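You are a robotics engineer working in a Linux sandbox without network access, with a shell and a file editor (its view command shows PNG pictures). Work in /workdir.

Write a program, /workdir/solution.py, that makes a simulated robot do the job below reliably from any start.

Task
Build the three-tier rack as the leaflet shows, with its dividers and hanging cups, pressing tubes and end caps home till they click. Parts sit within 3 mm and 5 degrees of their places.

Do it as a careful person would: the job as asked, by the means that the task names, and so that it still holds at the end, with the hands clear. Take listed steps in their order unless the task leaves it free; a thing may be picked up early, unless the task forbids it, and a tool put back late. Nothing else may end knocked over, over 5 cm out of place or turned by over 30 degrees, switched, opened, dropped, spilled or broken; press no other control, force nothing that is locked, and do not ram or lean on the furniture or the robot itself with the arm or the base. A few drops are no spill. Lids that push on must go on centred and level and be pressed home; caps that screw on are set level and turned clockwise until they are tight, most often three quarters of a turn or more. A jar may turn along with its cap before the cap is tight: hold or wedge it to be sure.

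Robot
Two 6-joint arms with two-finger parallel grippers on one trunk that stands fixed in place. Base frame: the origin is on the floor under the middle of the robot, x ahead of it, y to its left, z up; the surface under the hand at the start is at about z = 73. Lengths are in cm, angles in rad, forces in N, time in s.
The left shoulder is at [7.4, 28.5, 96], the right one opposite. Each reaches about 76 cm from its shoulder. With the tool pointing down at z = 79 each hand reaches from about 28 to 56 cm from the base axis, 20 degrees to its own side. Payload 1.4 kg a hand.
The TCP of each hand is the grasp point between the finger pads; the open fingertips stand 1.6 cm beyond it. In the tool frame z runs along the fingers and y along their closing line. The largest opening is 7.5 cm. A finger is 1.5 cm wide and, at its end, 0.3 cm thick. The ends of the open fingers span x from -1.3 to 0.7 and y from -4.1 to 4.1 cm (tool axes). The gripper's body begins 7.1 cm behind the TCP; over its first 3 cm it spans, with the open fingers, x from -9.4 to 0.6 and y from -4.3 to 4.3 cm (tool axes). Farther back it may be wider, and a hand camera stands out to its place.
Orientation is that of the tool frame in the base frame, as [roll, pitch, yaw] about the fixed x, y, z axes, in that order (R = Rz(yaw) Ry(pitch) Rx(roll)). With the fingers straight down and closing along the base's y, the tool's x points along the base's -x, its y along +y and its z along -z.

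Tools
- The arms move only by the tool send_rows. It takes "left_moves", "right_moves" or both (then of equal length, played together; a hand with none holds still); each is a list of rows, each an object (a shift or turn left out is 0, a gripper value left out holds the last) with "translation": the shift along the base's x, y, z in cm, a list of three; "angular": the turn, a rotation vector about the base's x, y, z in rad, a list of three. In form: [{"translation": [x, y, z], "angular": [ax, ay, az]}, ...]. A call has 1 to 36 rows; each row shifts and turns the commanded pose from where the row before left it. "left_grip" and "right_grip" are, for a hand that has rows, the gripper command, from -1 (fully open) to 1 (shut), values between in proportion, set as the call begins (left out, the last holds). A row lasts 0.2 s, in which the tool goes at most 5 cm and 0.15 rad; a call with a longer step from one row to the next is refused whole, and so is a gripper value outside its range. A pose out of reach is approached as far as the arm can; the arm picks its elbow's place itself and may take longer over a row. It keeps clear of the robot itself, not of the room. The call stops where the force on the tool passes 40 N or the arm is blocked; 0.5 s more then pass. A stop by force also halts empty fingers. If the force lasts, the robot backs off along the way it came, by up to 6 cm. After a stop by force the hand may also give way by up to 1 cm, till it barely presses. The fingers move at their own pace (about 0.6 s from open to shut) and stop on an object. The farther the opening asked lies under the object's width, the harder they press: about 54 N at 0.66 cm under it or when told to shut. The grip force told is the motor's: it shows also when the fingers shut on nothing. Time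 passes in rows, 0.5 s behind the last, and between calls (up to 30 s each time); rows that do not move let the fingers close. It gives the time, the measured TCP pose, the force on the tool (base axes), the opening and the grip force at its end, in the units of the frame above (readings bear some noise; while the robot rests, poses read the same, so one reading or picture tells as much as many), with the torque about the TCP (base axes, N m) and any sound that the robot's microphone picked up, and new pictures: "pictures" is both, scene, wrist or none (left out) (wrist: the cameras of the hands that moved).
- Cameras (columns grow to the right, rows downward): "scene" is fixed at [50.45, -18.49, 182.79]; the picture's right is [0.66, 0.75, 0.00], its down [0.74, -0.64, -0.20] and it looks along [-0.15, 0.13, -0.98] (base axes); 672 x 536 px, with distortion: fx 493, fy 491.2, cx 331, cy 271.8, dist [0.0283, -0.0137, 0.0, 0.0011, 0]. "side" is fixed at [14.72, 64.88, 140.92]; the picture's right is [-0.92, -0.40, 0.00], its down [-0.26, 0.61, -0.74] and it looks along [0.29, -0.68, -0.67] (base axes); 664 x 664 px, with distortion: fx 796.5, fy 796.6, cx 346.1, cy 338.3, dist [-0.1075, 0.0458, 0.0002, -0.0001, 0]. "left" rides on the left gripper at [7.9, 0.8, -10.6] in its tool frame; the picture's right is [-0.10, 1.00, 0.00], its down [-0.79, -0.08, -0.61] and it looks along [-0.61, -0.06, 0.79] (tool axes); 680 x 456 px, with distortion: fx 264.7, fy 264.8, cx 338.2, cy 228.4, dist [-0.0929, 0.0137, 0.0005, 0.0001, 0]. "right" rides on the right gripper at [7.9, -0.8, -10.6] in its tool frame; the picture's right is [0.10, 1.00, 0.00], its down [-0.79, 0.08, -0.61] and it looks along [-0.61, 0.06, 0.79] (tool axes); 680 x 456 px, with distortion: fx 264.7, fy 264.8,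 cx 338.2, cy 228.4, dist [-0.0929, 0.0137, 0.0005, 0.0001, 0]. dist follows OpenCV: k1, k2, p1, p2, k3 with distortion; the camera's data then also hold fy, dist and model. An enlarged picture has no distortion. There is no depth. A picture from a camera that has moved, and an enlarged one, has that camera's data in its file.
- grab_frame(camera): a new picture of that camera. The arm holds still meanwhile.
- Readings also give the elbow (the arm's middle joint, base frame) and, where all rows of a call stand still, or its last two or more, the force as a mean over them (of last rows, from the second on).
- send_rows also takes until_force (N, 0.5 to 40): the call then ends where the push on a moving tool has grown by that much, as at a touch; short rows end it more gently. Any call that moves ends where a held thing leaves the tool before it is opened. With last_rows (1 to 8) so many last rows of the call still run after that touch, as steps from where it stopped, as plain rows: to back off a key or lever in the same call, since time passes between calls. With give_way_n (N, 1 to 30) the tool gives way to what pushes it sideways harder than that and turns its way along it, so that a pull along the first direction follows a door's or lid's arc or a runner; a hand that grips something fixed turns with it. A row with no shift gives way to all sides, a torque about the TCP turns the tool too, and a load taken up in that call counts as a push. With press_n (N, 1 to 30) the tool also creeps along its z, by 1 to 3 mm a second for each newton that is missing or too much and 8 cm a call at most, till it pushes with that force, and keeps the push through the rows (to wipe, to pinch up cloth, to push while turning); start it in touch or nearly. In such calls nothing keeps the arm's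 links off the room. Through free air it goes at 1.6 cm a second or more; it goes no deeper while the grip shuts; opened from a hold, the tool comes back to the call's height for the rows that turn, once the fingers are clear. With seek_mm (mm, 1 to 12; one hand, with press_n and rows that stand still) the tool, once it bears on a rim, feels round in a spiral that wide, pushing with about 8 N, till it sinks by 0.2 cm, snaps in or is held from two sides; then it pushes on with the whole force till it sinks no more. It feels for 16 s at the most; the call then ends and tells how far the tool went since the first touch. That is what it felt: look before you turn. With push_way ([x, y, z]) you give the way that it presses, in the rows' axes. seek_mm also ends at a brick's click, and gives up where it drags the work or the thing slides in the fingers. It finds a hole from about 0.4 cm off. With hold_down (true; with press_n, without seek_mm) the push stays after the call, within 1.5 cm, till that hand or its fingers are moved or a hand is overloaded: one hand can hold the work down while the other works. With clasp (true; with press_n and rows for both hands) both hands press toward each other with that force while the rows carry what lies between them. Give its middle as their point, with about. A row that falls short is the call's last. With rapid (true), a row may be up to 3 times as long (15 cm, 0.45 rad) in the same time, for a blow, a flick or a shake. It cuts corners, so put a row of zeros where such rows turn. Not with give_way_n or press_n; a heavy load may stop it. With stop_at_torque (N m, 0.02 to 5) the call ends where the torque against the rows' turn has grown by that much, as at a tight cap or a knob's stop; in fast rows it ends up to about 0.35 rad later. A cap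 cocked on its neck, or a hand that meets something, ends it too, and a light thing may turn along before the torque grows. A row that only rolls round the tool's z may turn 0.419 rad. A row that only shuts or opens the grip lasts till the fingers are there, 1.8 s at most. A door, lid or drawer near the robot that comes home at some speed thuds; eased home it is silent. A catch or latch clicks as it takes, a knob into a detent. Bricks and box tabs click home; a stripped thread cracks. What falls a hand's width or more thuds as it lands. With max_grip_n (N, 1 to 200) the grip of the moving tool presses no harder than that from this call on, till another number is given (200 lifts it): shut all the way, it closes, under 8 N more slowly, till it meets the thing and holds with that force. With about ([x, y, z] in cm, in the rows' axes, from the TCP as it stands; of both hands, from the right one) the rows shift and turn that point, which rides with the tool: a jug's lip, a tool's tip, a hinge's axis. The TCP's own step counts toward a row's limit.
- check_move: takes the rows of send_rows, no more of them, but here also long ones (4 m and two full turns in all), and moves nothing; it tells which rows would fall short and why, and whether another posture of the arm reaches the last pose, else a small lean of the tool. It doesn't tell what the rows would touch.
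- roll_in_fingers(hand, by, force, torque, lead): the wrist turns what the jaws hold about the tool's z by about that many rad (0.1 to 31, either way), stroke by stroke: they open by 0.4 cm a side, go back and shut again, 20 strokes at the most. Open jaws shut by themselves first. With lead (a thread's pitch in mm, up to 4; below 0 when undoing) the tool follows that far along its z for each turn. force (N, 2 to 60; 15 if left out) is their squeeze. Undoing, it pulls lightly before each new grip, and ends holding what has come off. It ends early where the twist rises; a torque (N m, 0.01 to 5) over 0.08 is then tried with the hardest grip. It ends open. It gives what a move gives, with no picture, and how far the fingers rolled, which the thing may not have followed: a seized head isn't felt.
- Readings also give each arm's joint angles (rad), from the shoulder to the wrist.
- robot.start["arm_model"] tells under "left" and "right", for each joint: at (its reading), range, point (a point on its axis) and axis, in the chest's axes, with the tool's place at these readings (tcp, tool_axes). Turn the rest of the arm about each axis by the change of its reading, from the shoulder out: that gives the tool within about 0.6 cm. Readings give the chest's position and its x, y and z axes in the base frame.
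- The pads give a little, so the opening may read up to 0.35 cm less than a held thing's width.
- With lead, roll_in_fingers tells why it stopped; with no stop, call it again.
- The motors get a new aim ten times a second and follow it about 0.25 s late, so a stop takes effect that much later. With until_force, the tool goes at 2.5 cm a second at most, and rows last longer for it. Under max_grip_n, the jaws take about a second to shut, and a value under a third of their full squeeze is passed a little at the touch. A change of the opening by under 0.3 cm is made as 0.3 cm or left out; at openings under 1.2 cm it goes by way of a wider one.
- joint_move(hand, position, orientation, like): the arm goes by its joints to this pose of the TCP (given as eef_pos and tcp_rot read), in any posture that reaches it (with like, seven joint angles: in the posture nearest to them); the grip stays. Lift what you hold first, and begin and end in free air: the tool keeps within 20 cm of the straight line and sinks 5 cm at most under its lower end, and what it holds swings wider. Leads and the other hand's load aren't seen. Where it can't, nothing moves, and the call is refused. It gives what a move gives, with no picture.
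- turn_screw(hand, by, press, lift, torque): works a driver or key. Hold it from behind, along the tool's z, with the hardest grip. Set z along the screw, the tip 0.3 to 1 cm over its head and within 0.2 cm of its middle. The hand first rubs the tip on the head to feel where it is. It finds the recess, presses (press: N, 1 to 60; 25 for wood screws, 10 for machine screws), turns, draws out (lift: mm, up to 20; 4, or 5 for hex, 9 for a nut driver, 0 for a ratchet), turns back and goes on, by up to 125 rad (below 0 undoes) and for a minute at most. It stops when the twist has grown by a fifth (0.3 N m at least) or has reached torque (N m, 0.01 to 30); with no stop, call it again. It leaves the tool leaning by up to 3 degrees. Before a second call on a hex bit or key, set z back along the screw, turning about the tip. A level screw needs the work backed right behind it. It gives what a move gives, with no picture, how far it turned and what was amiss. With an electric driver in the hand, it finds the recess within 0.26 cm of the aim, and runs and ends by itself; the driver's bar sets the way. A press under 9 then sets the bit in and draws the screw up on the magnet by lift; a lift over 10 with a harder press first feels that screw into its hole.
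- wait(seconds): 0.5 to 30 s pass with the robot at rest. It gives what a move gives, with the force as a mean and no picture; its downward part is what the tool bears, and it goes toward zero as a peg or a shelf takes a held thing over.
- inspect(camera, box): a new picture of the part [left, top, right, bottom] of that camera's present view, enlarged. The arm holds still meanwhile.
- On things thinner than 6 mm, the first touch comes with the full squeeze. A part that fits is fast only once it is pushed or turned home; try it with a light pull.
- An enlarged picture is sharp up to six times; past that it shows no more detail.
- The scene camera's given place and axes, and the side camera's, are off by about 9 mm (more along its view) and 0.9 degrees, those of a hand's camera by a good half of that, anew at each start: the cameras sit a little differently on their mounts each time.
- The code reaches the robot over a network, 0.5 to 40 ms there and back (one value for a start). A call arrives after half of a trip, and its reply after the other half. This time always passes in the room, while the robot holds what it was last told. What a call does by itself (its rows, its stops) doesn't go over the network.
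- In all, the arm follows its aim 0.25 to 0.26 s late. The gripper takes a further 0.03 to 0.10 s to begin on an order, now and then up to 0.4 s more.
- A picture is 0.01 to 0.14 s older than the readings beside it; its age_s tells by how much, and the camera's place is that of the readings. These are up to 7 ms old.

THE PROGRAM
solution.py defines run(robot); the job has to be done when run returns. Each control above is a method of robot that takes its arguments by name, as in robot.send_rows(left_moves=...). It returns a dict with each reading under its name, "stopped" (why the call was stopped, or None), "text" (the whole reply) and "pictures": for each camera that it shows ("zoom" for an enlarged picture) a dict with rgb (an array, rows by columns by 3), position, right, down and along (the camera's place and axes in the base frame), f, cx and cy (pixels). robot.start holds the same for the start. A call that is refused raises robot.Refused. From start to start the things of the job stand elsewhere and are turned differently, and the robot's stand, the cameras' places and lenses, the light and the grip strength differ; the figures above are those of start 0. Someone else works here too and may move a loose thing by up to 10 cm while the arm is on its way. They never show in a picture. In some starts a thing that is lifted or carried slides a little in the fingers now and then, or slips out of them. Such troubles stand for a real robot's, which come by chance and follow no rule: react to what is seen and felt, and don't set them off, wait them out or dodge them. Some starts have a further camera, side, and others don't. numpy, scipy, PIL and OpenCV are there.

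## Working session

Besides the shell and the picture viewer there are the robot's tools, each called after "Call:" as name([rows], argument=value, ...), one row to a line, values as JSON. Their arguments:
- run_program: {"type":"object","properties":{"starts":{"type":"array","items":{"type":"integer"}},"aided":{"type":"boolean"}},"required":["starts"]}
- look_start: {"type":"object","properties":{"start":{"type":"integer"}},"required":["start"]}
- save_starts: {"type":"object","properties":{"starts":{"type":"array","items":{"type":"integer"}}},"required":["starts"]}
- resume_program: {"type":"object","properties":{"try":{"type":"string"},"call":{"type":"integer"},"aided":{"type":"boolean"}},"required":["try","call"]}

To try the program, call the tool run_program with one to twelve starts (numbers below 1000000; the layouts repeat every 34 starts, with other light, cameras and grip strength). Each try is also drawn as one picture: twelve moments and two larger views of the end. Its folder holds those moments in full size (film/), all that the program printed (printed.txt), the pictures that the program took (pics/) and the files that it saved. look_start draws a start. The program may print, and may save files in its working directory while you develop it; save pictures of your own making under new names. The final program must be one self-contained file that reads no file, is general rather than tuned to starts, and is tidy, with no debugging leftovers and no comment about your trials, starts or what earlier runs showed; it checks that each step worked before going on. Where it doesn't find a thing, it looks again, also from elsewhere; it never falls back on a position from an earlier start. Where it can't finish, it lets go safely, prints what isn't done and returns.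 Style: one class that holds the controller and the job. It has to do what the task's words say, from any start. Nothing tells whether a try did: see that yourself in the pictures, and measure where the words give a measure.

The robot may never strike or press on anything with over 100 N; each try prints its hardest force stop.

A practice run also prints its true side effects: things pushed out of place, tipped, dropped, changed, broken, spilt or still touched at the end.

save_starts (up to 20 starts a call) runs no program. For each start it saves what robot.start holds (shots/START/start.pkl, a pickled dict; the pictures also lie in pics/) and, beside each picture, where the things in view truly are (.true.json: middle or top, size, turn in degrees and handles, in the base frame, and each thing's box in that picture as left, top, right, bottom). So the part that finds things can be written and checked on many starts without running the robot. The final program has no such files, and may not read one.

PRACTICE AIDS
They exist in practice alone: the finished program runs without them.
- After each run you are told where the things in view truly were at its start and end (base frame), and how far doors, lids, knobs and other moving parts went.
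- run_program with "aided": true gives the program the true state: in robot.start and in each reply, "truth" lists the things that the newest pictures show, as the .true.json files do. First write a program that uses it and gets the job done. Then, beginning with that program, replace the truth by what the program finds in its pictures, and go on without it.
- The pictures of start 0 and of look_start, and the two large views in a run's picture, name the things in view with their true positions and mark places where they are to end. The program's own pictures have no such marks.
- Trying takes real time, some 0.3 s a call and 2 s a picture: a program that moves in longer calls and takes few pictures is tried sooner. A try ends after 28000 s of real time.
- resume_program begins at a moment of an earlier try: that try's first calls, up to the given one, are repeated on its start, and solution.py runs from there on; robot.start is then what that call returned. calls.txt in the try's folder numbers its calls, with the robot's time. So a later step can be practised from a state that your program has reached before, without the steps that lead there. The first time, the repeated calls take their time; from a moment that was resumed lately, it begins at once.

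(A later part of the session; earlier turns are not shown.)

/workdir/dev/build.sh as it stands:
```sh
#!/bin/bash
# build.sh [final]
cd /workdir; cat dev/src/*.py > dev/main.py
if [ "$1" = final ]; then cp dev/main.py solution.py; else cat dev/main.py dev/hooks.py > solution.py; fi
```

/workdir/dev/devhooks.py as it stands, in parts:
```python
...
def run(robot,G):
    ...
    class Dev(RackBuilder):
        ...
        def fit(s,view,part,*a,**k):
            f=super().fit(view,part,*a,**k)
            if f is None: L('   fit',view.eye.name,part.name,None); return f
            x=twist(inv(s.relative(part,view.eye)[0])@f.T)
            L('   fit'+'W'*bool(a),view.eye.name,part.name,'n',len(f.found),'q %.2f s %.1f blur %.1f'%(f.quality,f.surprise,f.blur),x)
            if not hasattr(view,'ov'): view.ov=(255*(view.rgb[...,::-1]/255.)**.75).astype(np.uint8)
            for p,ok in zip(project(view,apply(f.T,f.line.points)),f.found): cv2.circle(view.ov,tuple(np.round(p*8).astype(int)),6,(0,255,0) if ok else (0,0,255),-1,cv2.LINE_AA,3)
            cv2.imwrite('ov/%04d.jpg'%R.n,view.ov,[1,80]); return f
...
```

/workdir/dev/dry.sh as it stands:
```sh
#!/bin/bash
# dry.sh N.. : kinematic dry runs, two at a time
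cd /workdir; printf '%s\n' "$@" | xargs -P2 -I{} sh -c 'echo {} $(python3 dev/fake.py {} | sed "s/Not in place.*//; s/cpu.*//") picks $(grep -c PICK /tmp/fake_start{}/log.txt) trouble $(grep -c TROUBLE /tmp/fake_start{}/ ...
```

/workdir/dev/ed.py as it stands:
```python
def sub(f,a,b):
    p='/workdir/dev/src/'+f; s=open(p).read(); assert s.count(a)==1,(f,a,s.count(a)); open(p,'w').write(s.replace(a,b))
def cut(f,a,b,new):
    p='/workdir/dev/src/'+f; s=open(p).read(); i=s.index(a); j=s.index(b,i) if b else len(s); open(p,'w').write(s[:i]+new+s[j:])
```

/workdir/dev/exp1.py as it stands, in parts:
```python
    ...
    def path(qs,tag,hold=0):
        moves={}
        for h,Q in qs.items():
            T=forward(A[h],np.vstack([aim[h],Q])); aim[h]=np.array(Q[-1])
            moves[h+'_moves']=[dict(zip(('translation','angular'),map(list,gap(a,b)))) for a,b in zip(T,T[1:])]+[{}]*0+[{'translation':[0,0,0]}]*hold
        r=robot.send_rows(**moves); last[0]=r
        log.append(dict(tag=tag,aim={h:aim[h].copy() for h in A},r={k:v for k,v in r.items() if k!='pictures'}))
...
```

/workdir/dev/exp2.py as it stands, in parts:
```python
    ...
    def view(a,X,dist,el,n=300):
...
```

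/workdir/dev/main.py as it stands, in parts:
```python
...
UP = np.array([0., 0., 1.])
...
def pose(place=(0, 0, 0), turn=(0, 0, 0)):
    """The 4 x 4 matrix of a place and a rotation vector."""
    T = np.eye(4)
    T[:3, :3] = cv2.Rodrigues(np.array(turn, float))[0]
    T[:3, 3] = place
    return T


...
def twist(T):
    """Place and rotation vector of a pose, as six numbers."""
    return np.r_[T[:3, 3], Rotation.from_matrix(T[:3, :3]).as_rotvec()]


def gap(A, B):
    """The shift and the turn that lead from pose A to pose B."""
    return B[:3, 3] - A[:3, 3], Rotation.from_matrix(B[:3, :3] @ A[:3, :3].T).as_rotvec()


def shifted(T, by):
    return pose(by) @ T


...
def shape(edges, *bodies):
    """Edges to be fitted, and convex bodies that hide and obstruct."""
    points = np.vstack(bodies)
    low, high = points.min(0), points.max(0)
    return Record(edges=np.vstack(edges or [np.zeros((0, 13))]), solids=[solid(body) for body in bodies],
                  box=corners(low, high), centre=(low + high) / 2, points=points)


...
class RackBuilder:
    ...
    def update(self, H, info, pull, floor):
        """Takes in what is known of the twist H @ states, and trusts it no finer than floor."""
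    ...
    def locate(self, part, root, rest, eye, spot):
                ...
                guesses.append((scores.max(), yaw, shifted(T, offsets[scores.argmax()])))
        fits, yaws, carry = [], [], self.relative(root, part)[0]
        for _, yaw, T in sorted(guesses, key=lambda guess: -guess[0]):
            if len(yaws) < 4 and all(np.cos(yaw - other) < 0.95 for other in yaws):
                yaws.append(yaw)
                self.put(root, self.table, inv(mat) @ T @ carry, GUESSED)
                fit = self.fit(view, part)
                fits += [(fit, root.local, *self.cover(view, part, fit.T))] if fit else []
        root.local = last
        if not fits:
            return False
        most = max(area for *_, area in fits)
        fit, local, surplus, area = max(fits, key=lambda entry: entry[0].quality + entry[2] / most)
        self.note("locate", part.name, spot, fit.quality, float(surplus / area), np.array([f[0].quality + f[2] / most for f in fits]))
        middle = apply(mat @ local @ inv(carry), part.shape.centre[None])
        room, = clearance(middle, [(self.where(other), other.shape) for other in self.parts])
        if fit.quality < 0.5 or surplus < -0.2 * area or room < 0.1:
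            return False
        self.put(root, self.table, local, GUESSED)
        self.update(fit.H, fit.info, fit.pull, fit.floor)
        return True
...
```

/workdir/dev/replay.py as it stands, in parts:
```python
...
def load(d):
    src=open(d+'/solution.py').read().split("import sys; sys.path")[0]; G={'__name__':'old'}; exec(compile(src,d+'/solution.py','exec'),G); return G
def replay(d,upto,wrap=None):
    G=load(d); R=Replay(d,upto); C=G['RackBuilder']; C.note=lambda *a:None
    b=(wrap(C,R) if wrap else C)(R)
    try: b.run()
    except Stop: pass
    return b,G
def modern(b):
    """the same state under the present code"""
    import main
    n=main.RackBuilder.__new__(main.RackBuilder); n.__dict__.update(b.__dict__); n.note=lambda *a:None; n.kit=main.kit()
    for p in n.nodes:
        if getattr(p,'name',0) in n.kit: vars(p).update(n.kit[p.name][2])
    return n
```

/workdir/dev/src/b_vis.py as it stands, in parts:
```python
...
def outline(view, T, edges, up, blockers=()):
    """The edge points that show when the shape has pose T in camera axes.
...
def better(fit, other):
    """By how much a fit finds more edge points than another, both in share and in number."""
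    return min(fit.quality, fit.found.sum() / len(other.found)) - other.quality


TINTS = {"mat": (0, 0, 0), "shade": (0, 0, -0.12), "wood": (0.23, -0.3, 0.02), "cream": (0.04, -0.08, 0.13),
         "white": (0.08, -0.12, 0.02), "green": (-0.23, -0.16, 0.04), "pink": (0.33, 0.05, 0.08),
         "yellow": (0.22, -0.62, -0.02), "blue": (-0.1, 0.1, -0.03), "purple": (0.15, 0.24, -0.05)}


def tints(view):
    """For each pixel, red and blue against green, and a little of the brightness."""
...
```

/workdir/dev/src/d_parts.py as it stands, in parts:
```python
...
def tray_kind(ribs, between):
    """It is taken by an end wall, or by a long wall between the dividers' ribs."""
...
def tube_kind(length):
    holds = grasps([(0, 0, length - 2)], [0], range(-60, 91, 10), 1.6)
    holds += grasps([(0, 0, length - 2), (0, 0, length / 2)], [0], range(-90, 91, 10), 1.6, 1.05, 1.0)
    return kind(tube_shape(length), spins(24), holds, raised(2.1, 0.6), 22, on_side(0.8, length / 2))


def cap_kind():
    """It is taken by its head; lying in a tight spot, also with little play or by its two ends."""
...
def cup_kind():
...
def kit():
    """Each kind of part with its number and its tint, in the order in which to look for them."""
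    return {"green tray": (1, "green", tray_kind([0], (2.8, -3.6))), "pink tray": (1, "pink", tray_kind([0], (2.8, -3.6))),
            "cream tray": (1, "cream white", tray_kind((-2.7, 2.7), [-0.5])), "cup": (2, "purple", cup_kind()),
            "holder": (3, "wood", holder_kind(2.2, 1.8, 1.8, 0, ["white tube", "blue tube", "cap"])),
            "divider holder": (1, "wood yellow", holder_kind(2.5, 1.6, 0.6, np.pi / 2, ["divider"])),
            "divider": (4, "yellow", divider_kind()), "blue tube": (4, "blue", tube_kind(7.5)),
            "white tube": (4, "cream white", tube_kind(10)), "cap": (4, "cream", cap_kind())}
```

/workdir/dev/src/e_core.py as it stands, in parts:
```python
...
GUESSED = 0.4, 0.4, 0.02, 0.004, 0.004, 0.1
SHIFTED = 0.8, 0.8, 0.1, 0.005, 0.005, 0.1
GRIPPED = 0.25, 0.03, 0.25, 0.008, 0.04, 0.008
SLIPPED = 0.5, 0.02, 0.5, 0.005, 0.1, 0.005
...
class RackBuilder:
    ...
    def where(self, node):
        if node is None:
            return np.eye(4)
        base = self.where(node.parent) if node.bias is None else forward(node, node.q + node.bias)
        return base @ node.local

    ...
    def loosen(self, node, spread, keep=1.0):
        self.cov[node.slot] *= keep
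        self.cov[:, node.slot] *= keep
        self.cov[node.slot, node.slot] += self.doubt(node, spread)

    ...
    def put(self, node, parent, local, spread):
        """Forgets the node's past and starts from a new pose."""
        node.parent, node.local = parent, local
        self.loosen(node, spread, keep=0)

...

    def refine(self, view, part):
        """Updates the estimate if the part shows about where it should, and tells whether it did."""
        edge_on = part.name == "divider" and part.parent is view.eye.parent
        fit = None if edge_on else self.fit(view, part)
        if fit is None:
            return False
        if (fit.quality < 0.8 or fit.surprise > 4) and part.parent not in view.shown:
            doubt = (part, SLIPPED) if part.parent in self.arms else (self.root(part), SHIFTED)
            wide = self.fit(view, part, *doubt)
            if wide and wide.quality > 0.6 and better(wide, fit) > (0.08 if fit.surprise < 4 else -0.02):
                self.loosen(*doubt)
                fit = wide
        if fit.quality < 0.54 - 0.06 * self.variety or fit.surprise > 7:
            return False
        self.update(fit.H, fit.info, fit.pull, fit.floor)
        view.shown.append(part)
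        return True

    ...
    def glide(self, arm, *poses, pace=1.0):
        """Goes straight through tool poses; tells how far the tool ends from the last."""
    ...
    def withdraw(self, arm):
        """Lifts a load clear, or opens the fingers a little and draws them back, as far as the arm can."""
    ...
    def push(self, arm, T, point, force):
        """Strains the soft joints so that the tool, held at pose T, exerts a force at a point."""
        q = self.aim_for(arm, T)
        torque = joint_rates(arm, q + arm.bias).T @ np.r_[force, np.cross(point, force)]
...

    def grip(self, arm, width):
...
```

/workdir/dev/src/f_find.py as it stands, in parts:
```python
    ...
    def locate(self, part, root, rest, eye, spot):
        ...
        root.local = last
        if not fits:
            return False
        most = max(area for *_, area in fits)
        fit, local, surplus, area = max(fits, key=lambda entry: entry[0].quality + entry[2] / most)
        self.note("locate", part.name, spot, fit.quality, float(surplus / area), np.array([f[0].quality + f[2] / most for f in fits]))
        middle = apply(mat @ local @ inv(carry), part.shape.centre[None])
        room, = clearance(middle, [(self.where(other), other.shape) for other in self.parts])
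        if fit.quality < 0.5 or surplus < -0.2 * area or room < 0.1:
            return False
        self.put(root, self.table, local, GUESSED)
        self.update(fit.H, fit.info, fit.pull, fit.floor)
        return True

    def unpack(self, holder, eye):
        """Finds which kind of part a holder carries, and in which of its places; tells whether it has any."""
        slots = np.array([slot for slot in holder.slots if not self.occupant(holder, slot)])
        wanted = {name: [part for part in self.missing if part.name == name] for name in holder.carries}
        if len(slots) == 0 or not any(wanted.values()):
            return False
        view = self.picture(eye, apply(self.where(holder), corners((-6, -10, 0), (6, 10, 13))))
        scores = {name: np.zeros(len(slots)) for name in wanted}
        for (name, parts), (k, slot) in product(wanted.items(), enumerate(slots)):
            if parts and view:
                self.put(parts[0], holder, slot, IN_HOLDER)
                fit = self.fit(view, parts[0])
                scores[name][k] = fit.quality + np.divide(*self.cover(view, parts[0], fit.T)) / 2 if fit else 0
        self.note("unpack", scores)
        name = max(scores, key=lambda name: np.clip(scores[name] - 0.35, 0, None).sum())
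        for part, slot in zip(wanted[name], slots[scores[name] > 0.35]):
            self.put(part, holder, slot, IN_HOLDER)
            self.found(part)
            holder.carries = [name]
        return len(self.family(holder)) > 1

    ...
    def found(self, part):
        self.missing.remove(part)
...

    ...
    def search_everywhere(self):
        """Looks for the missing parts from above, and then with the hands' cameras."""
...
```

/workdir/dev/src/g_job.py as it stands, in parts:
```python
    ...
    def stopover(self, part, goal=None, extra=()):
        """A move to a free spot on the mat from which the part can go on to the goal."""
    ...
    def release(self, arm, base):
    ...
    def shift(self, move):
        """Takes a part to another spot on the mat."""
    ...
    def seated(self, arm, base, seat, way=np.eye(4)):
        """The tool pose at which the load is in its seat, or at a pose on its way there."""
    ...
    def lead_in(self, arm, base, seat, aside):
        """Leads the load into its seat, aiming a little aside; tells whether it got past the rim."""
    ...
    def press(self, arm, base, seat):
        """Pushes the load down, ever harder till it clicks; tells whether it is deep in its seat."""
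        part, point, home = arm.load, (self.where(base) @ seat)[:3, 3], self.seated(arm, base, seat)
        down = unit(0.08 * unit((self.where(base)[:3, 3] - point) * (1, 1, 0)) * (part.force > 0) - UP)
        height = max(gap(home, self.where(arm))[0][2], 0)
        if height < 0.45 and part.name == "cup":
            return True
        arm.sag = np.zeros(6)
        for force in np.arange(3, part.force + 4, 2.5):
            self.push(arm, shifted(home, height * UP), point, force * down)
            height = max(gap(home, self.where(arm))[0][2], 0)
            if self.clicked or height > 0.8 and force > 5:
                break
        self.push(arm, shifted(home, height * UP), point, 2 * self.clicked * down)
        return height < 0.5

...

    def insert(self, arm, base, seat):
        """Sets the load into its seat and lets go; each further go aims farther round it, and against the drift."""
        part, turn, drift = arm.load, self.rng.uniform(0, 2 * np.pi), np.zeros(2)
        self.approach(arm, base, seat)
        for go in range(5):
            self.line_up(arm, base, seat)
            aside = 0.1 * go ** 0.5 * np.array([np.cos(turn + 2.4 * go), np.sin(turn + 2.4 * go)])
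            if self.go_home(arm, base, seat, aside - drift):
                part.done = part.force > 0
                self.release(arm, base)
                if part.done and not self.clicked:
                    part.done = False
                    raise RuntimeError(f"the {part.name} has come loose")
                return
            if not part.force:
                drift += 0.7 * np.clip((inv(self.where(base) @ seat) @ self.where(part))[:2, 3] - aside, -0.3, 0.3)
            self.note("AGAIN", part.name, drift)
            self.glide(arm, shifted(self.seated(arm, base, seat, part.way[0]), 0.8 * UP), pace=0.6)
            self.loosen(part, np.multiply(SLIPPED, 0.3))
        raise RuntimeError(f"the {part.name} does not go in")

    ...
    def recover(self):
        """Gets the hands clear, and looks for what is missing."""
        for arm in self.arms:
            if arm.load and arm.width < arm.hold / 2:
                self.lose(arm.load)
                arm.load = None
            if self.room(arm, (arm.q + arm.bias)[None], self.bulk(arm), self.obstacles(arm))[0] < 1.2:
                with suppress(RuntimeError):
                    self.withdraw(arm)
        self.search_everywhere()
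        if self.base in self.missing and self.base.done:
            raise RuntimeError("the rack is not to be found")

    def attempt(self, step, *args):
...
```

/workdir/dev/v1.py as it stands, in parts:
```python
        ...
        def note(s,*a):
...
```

View /tmp/g.jpg

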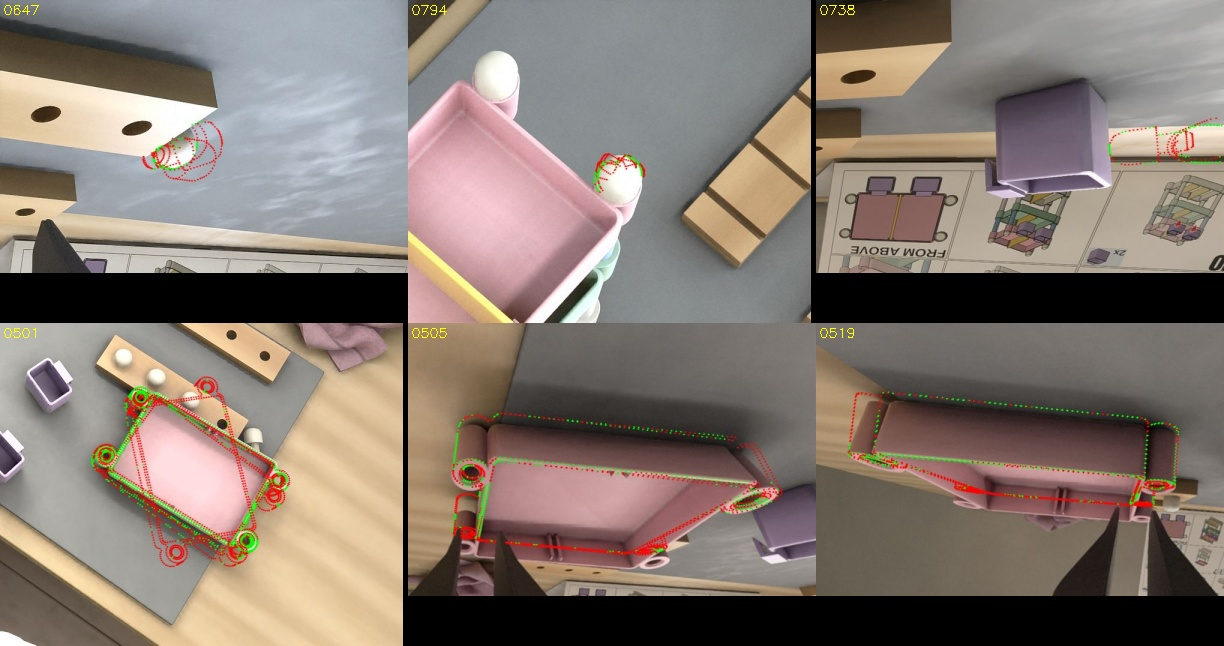

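```bash
cd /workdir && cp -r dev/src bak/src_025 && cat > /tmp/e1.py <<'EOF'
import sys; sys.path.insert(0,'/workdir/dev')
from ed import *
sub('b_vis.py','''TINTS = {"mat": (0, 0, 0), "shade": (0, 0, -0.12), "wood": (0.23, -0.3, 0.02), "cream": (0.04, -0.08, 0.13),
         "white": (0.08, -0.12, 0.02), "green": (-0.23, -0.16, 0.04), "pink": (0.33, 0.05, 0.08),
         "yellow": (0.22, -0.62, -0.02), "blue": (-0.1, 0.1, -0.03), "purple": (0.15, 0.24, -0.05)}
''','''TINTS = {"mat": (0, 0, 0), "shade": (0, 0, -0.12), "wood": (0.23, -0.3, 0.02), "cream": (0.04, -0.08, 0.13),
         "white": (0.08, -0.12, 0.02), "dun": (0.07, -0.17, -0.08), "green": (-0.23, -0.16, 0.04),
         "pink": (0.33, 0.05, 0.08), "yellow": (0.22, -0.62, -0.02), "blue": (-0.1, 0.1, -0.03),
         "purple": (0.15, 0.24, -0.05)}
PALE = "cream white dun"
''')
sub('d_parts.py','''    return {"green tray": (1, "green", tray_kind([0], (2.8, -3.6))), "pink tray": (1, "pink", tray_kind([0], (2.8, -3.6))),
            "cream tray": (1, "cream white", tray_kind((-2.7, 2.7), [-0.5])), "cup": (2, "purple", cup_kind()),''',
'''    upper = tray_kind([0], (2.8, -3.6))
    return {"green tray": (1, "green", upper), "pink tray": (1, "pink", upper),
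            "cream tray": (1, PALE, tray_kind((-2.7, 2.7), [-0.5])), "cup": (2, "purple", cup_kind()),''')
sub('d_parts.py','''(4, "cream white", tube_kind(10)), "cap": (4, "cream", cap_kind())}''','''(4, PALE, tube_kind(10)), "cap": (4, PALE, cap_kind())}''')
sub('e_core.py','''GRIPPED = ''','''LEANING = 0.6, 0.6, 0.8, 0.1, 0.1, 0.06
GRIPPED = ''')
cut('e_core.py','''    def refine(self, view, part):''','''        if fit.quality < 0.54 - 0.06''','''    def widen(self, view, part, fit, loose, spread, gain):
        """Weighs a poor fit against one with more doubt about a loose node; the doubt stays if that one wins."""
        wide = (fit.quality < 0.8 or fit.surprise > 4) and self.fit(view, part, loose, spread)
        if wide and wide.quality > 0.6 and better(wide, fit) > gain - 0.1 * (fit.surprise > 4):
            self.loosen(loose, spread)
            return wide
        return fit

    def may_lean(self, root):
        """Whether a part may have come to lie on something, as after a fall."""
        return self.variety > 0 and not root.done and not root.name.endswith("holder")

    def refine(self, view, part):
        """Updates the estimate if the part shows about where it should, and tells whether it did."""
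        own = part.parent is view.eye.parent
        fit = None if own and part.name == "divider" else self.fit(view, part)
        if fit is None:
            return False
        if part.parent in self.arms:
            fit = self.widen(view, part, fit, part, SLIPPED, 0.2 if own and part.force else 0.08)
        elif part.parent not in view.shown:
            root = self.root(part)
            fit = self.widen(view, part, fit, root, SHIFTED, 0.08)
            if self.may_lean(root):
                fit = self.widen(view, part, fit, root, LEANING, 0.15)
''')
sub('f_find.py','''        if fit.quality < 0.5 or surplus < -0.2 * area or room < 0.1:
            return False
        self.put(root, self.table, local, GUESSED)
''','''        self.put(root, self.table, local, GUESSED)
        if self.may_lean(root) and surplus > 0:
            fit = self.widen(view, part, fit, root, LEANING, 0.15)
        whole = outline(view, fit.T, part.shape.edges, UP, [(fit.T, part.shape.solids)])
        if fit.quality < 0.5 or fit.found.sum() < 0.3 * len(whole.points) or surplus < -0.2 * area or room < 0.1:
            return False
''')
sub('f_find.py','''np.clip(scores[name] - 0.35, 0, None)''','''np.clip(scores[name] - 0.6, 0, None)''')
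sub('f_find.py','''scores[name] > 0.35''','''scores[name] > 0.6''')
cut('g_job.py','''        height = max(gap(home, self.where(arm))[0][2], 0)
        if height < 0.45''','''    def insert(self''','''        height = gap(home, self.where(arm))[0][2]
        if height < 0.45 and part.name == "cup":
            return True
        arm.sag = np.zeros(6)
        with suppress(RuntimeError):
            for force in np.arange(3, part.force + 4, 2.5):
                self.push(arm, shifted(home, max(height, 0) * UP), point, force * down)
                height = gap(home, self.where(arm))[0][2]
                if self.clicked or height > 0.8 and force > 5 or height < -1.2:
                    break
        self.push(arm, shifted(home, max(height, 0) * UP), point, 2 * self.clicked * down)
        return -1.2 < height < 0.5

    def regrip(self, arm, base, seat):
        """Takes the load higher up while it stands in its seat, lest the fingers bear on the rim."""
        part = arm.load
        self.grip(arm, arm.opening)
        self.glide(arm, shifted(self.seated(arm, base, seat), 0.55 * UP))
        self.grip(arm, 0)
        self.put(part, arm, inv(self.where(arm)) @ self.where(base) @ seat @ pose(0.15 * UP), GRIPPED)
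        if arm.width < arm.hold / 2:
            self.release(arm, base)
            raise RuntimeError(f"the fingers missed the {part.name}")

    def go_home(self, arm, base, seat, aside):
        """One go at setting the load into its seat; tells whether it is home."""
        clicks, self.clicked = arm.load.force > 0, False
        try:
            deep = self.lead_in(arm, base, seat, aside) and self.press(arm, base, seat)
            if deep and clicks and not self.clicked:
                self.note("REGRIP", arm.load.name)
                self.regrip(arm, base, seat)
                self.press(arm, base, seat)
        except RuntimeError:
            if not (clicks and self.clicked and arm.load):
                raise
        return self.clicked if clicks else deep

''')
sub('g_job.py','''        """Gets the hands clear, and looks for what is missing."""''','''        """Gets the hands clear, gives up a grasp that keeps failing, and looks for what is missing."""''')
sub('g_job.py','''                with suppress(RuntimeError):
                    self.withdraw(arm)
        self.search_everywhere()''','''                with suppress(RuntimeError):
                    self.withdraw(arm)
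            if arm.load and arm.load.name != "divider" and self.variety > 1:
                with suppress(RuntimeError):
                    self.shift(self.stopover(arm.load))
        self.search_everywhere()''')
EOF
python3 /tmp/e1.py && dev/build.sh && sed -n '/def widen/,/def portrait/p' dev/src/e_core.py && cat dev/ed.py
```

```text
    def widen(self, view, part, fit, loose, spread, gain):
        """Weighs a poor fit against one with more doubt about a loose node; the doubt stays if that one wins."""
        wide = (fit.quality < 0.8 or fit.surprise > 4) and self.fit(view, part, loose, spread)
        if wide and wide.quality > 0.6 and better(wide, fit) > gain - 0.1 * (fit.surprise > 4):
            self.loosen(loose, spread)
            return wide
        return fit

    def may_lean(self, root):
        """Whether a part may have come to lie on something, as after a fall."""
        return self.variety > 0 and not root.done and not root.name.endswith("holder")

    def refine(self, view, part):
        """Updates the estimate if the part shows about where it should, and tells whether it did."""
        own = part.parent is view.eye.parent
        fit = None if own and part.name == "divider" else self.fit(view, part)
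        if fit is None:
            return False
        if part.parent in self.arms:
            fit = self.widen(view, part, fit, part, SLIPPED, 0.2 if own and part.force else 0.08)
        elif part.parent not in view.shown:
            root = self.root(part)
            fit = self.widen(view, part, fit, root, SHIFTED, 0.08)
            if self.may_lean(root):
                fit = self.widen(view, part, fit, root, LEANING, 0.15)
        if fit.quality < 0.54 - 0.06 * self.variety or fit.surprise > 7:
            return False
        self.update(fit.H, fit.info, fit.pull, fit.floor)
        view.shown.append(part)
        return True

    def portrait(self, eye, parts, margin=1.5):
def sub(f,a,b):
    p='/workdir/dev/src/'+f; s=open(p).read(); assert s.count(a)==1,(f,a,s.count(a)); open(p,'w').write(s.replace(a,b))
def cut(f,a,b,new):
    p='/workdir/dev/src/'+f; s=open(p).read(); i=s.index(a); j=s.index(b,i) if b else len(s); open(p,'w').write(s[:i]+new+s[j:])
```

```bash
cd /workdir && python3 - <<'EOF'
import sys; sys.path.insert(0,'/workdir/dev')
from ed import *
sub('f_find.py','''        root.local = last
        if not fits:
            return False
''','''        if not fits:
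            root.local = last
            return False
''')
sub('f_find.py','''surplus < -0.2 * area or room < 0.1:
            return False''','''surplus < -0.2 * area or room < 0.1:
            root.local = last
            return False''')
EOF
dev/build.sh; cat > dev/w4.py <<'EOF'
"""replay to a call, then go on with the present code on the old replies"""
import sys; sys.path.insert(0,'/workdir/dev')
from replay import *
import main
d='runs/025_start129'
def wrap(C,R):
    class W(C):
        def locate(s,part,*a):
            if R.n<490: return super().locate(part,*a)
            n=modern(s); n.note=print; r=n.locate(part,*a); s.__dict__.update({k:v for k,v in n.__dict__.items() if k in('cov',)})
            print('locate',r,main.twist(n.where(part))); return r
        def refine(s,view,part):
            if R.n<490: return super().refine(view,part)
            n=modern(s); f0=n.fit
            def fit(*a):
                f=f0(*a); print('   fit',R.n,len(a),'q %.2f s %.1f'%(f.quality,f.surprise)); return f
            n.fit=fit; r=n.refine(view,part); s.cov=n.cov
            print('refine',r,n.where(part)[:3,3],n.where(part)[:3,2]); raise Stop
    return W
replay(d,510,wrap)
EOF
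python3 dev/w4.py
```

```text
   fit 491 2 q 0.76 s 0.7
   fit 491 4 q 0.76 s 0.5
refine True [ 35.71 -46.19  76.62] [ 0.03 -0.    1.  ]
```

```bash
cd /workdir && sed -i 's/R.n<490/R.n<497/' dev/w4.py && python3 dev/w4.py
```

```text
locate pink tray [ 43.23 -48.43  75.29] 0.5594817432273262 0.5833051204681396 [1.14 1.14 0.7  0.5 ]
locate True [ 43.93 -46.62  74.06   0.13  -0.14  -1.55]Traceback (most recent call last):
  File "/workdir/dev/w4.py", line 20, in <module>
    replay(d,510,wrap)
    ~~~~~~^^^^^^^^^^^^
  File "/workdir/dev/replay.py", line 27, in replay
    try: b.run()
         ~~~~~^^
  File "runs/025_start129/solution.py", line 1775, in run
    self.build()
    ~~~~~~~~~~^^
  File "runs/025_start129/solution.py", line 1758, in build
    base = self.attempt(self.install, tray, base, pose((0, 0, TRAY_HEIGHT + length)))
  File "runs/025_start129/solution.py", line 1693, in attempt
    return step(*args)
  File "runs/025_start129/solution.py", line 1666, in install
    self.pick(move)
    ~~~~~~~~~^^^^^^
  File "runs/025_start129/solution.py", line 1462, in pick
    self.travel(arm, self.where(part) @ move.start @ pose((0, 0, -BACK)))
    ~~~~~~~~~~~^^^^^^^^^^^^^^^^^^^^^^^^^^^^^^^^^^^^^^^^^^^^^^^^^^^^^^^^^^
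  File "runs/025_start129/solution.py", line 1098, in travel
    if not (self.drive(arm, q) or other.load is None and self.park(other) and self.drive(arm, q)):
            ~~~~~~~~~~^^^^^^^^
  File "runs/025_start129/solution.py", line 1088, in drive
    self.halt(arm, "it fell short")
    ~~~~~~~~~^^^^^^^^^^^^^^^^^^^^^^
  File "runs/025_start129/solution.py", line 1056, in halt
    self.take_reading(self.robot.joint_move(hand=arm.name, position=position,
                      ~~~~~~~~~~~~~~~~~~~~~^^^^^^^^^^^^^^^^^^^^^^^^^^^^^^^^^^
                                            orientation=orientation, like=like))
                                            ^^^^^^^^^^^^^^^^^^^^^^^^^^^^^^^^^^^
  File "/workdir/dev/replay.py", line 20, in call
    nm,k,r=s.log[s.n]; s.n+=1; assert nm==name,(s.n,nm,name); return s.fill(r)
                                      ^^^^^^^^
AssertionError: (505, 'inspect', 'joint_move')
```

```bash
cd /workdir && (time dev/dry.sh 3) 2>&1 | tail -5
```

```text
3 picks 24 trouble 0;
real	0m19.064s
user	0m24.918s
sys	0m0.178s
```

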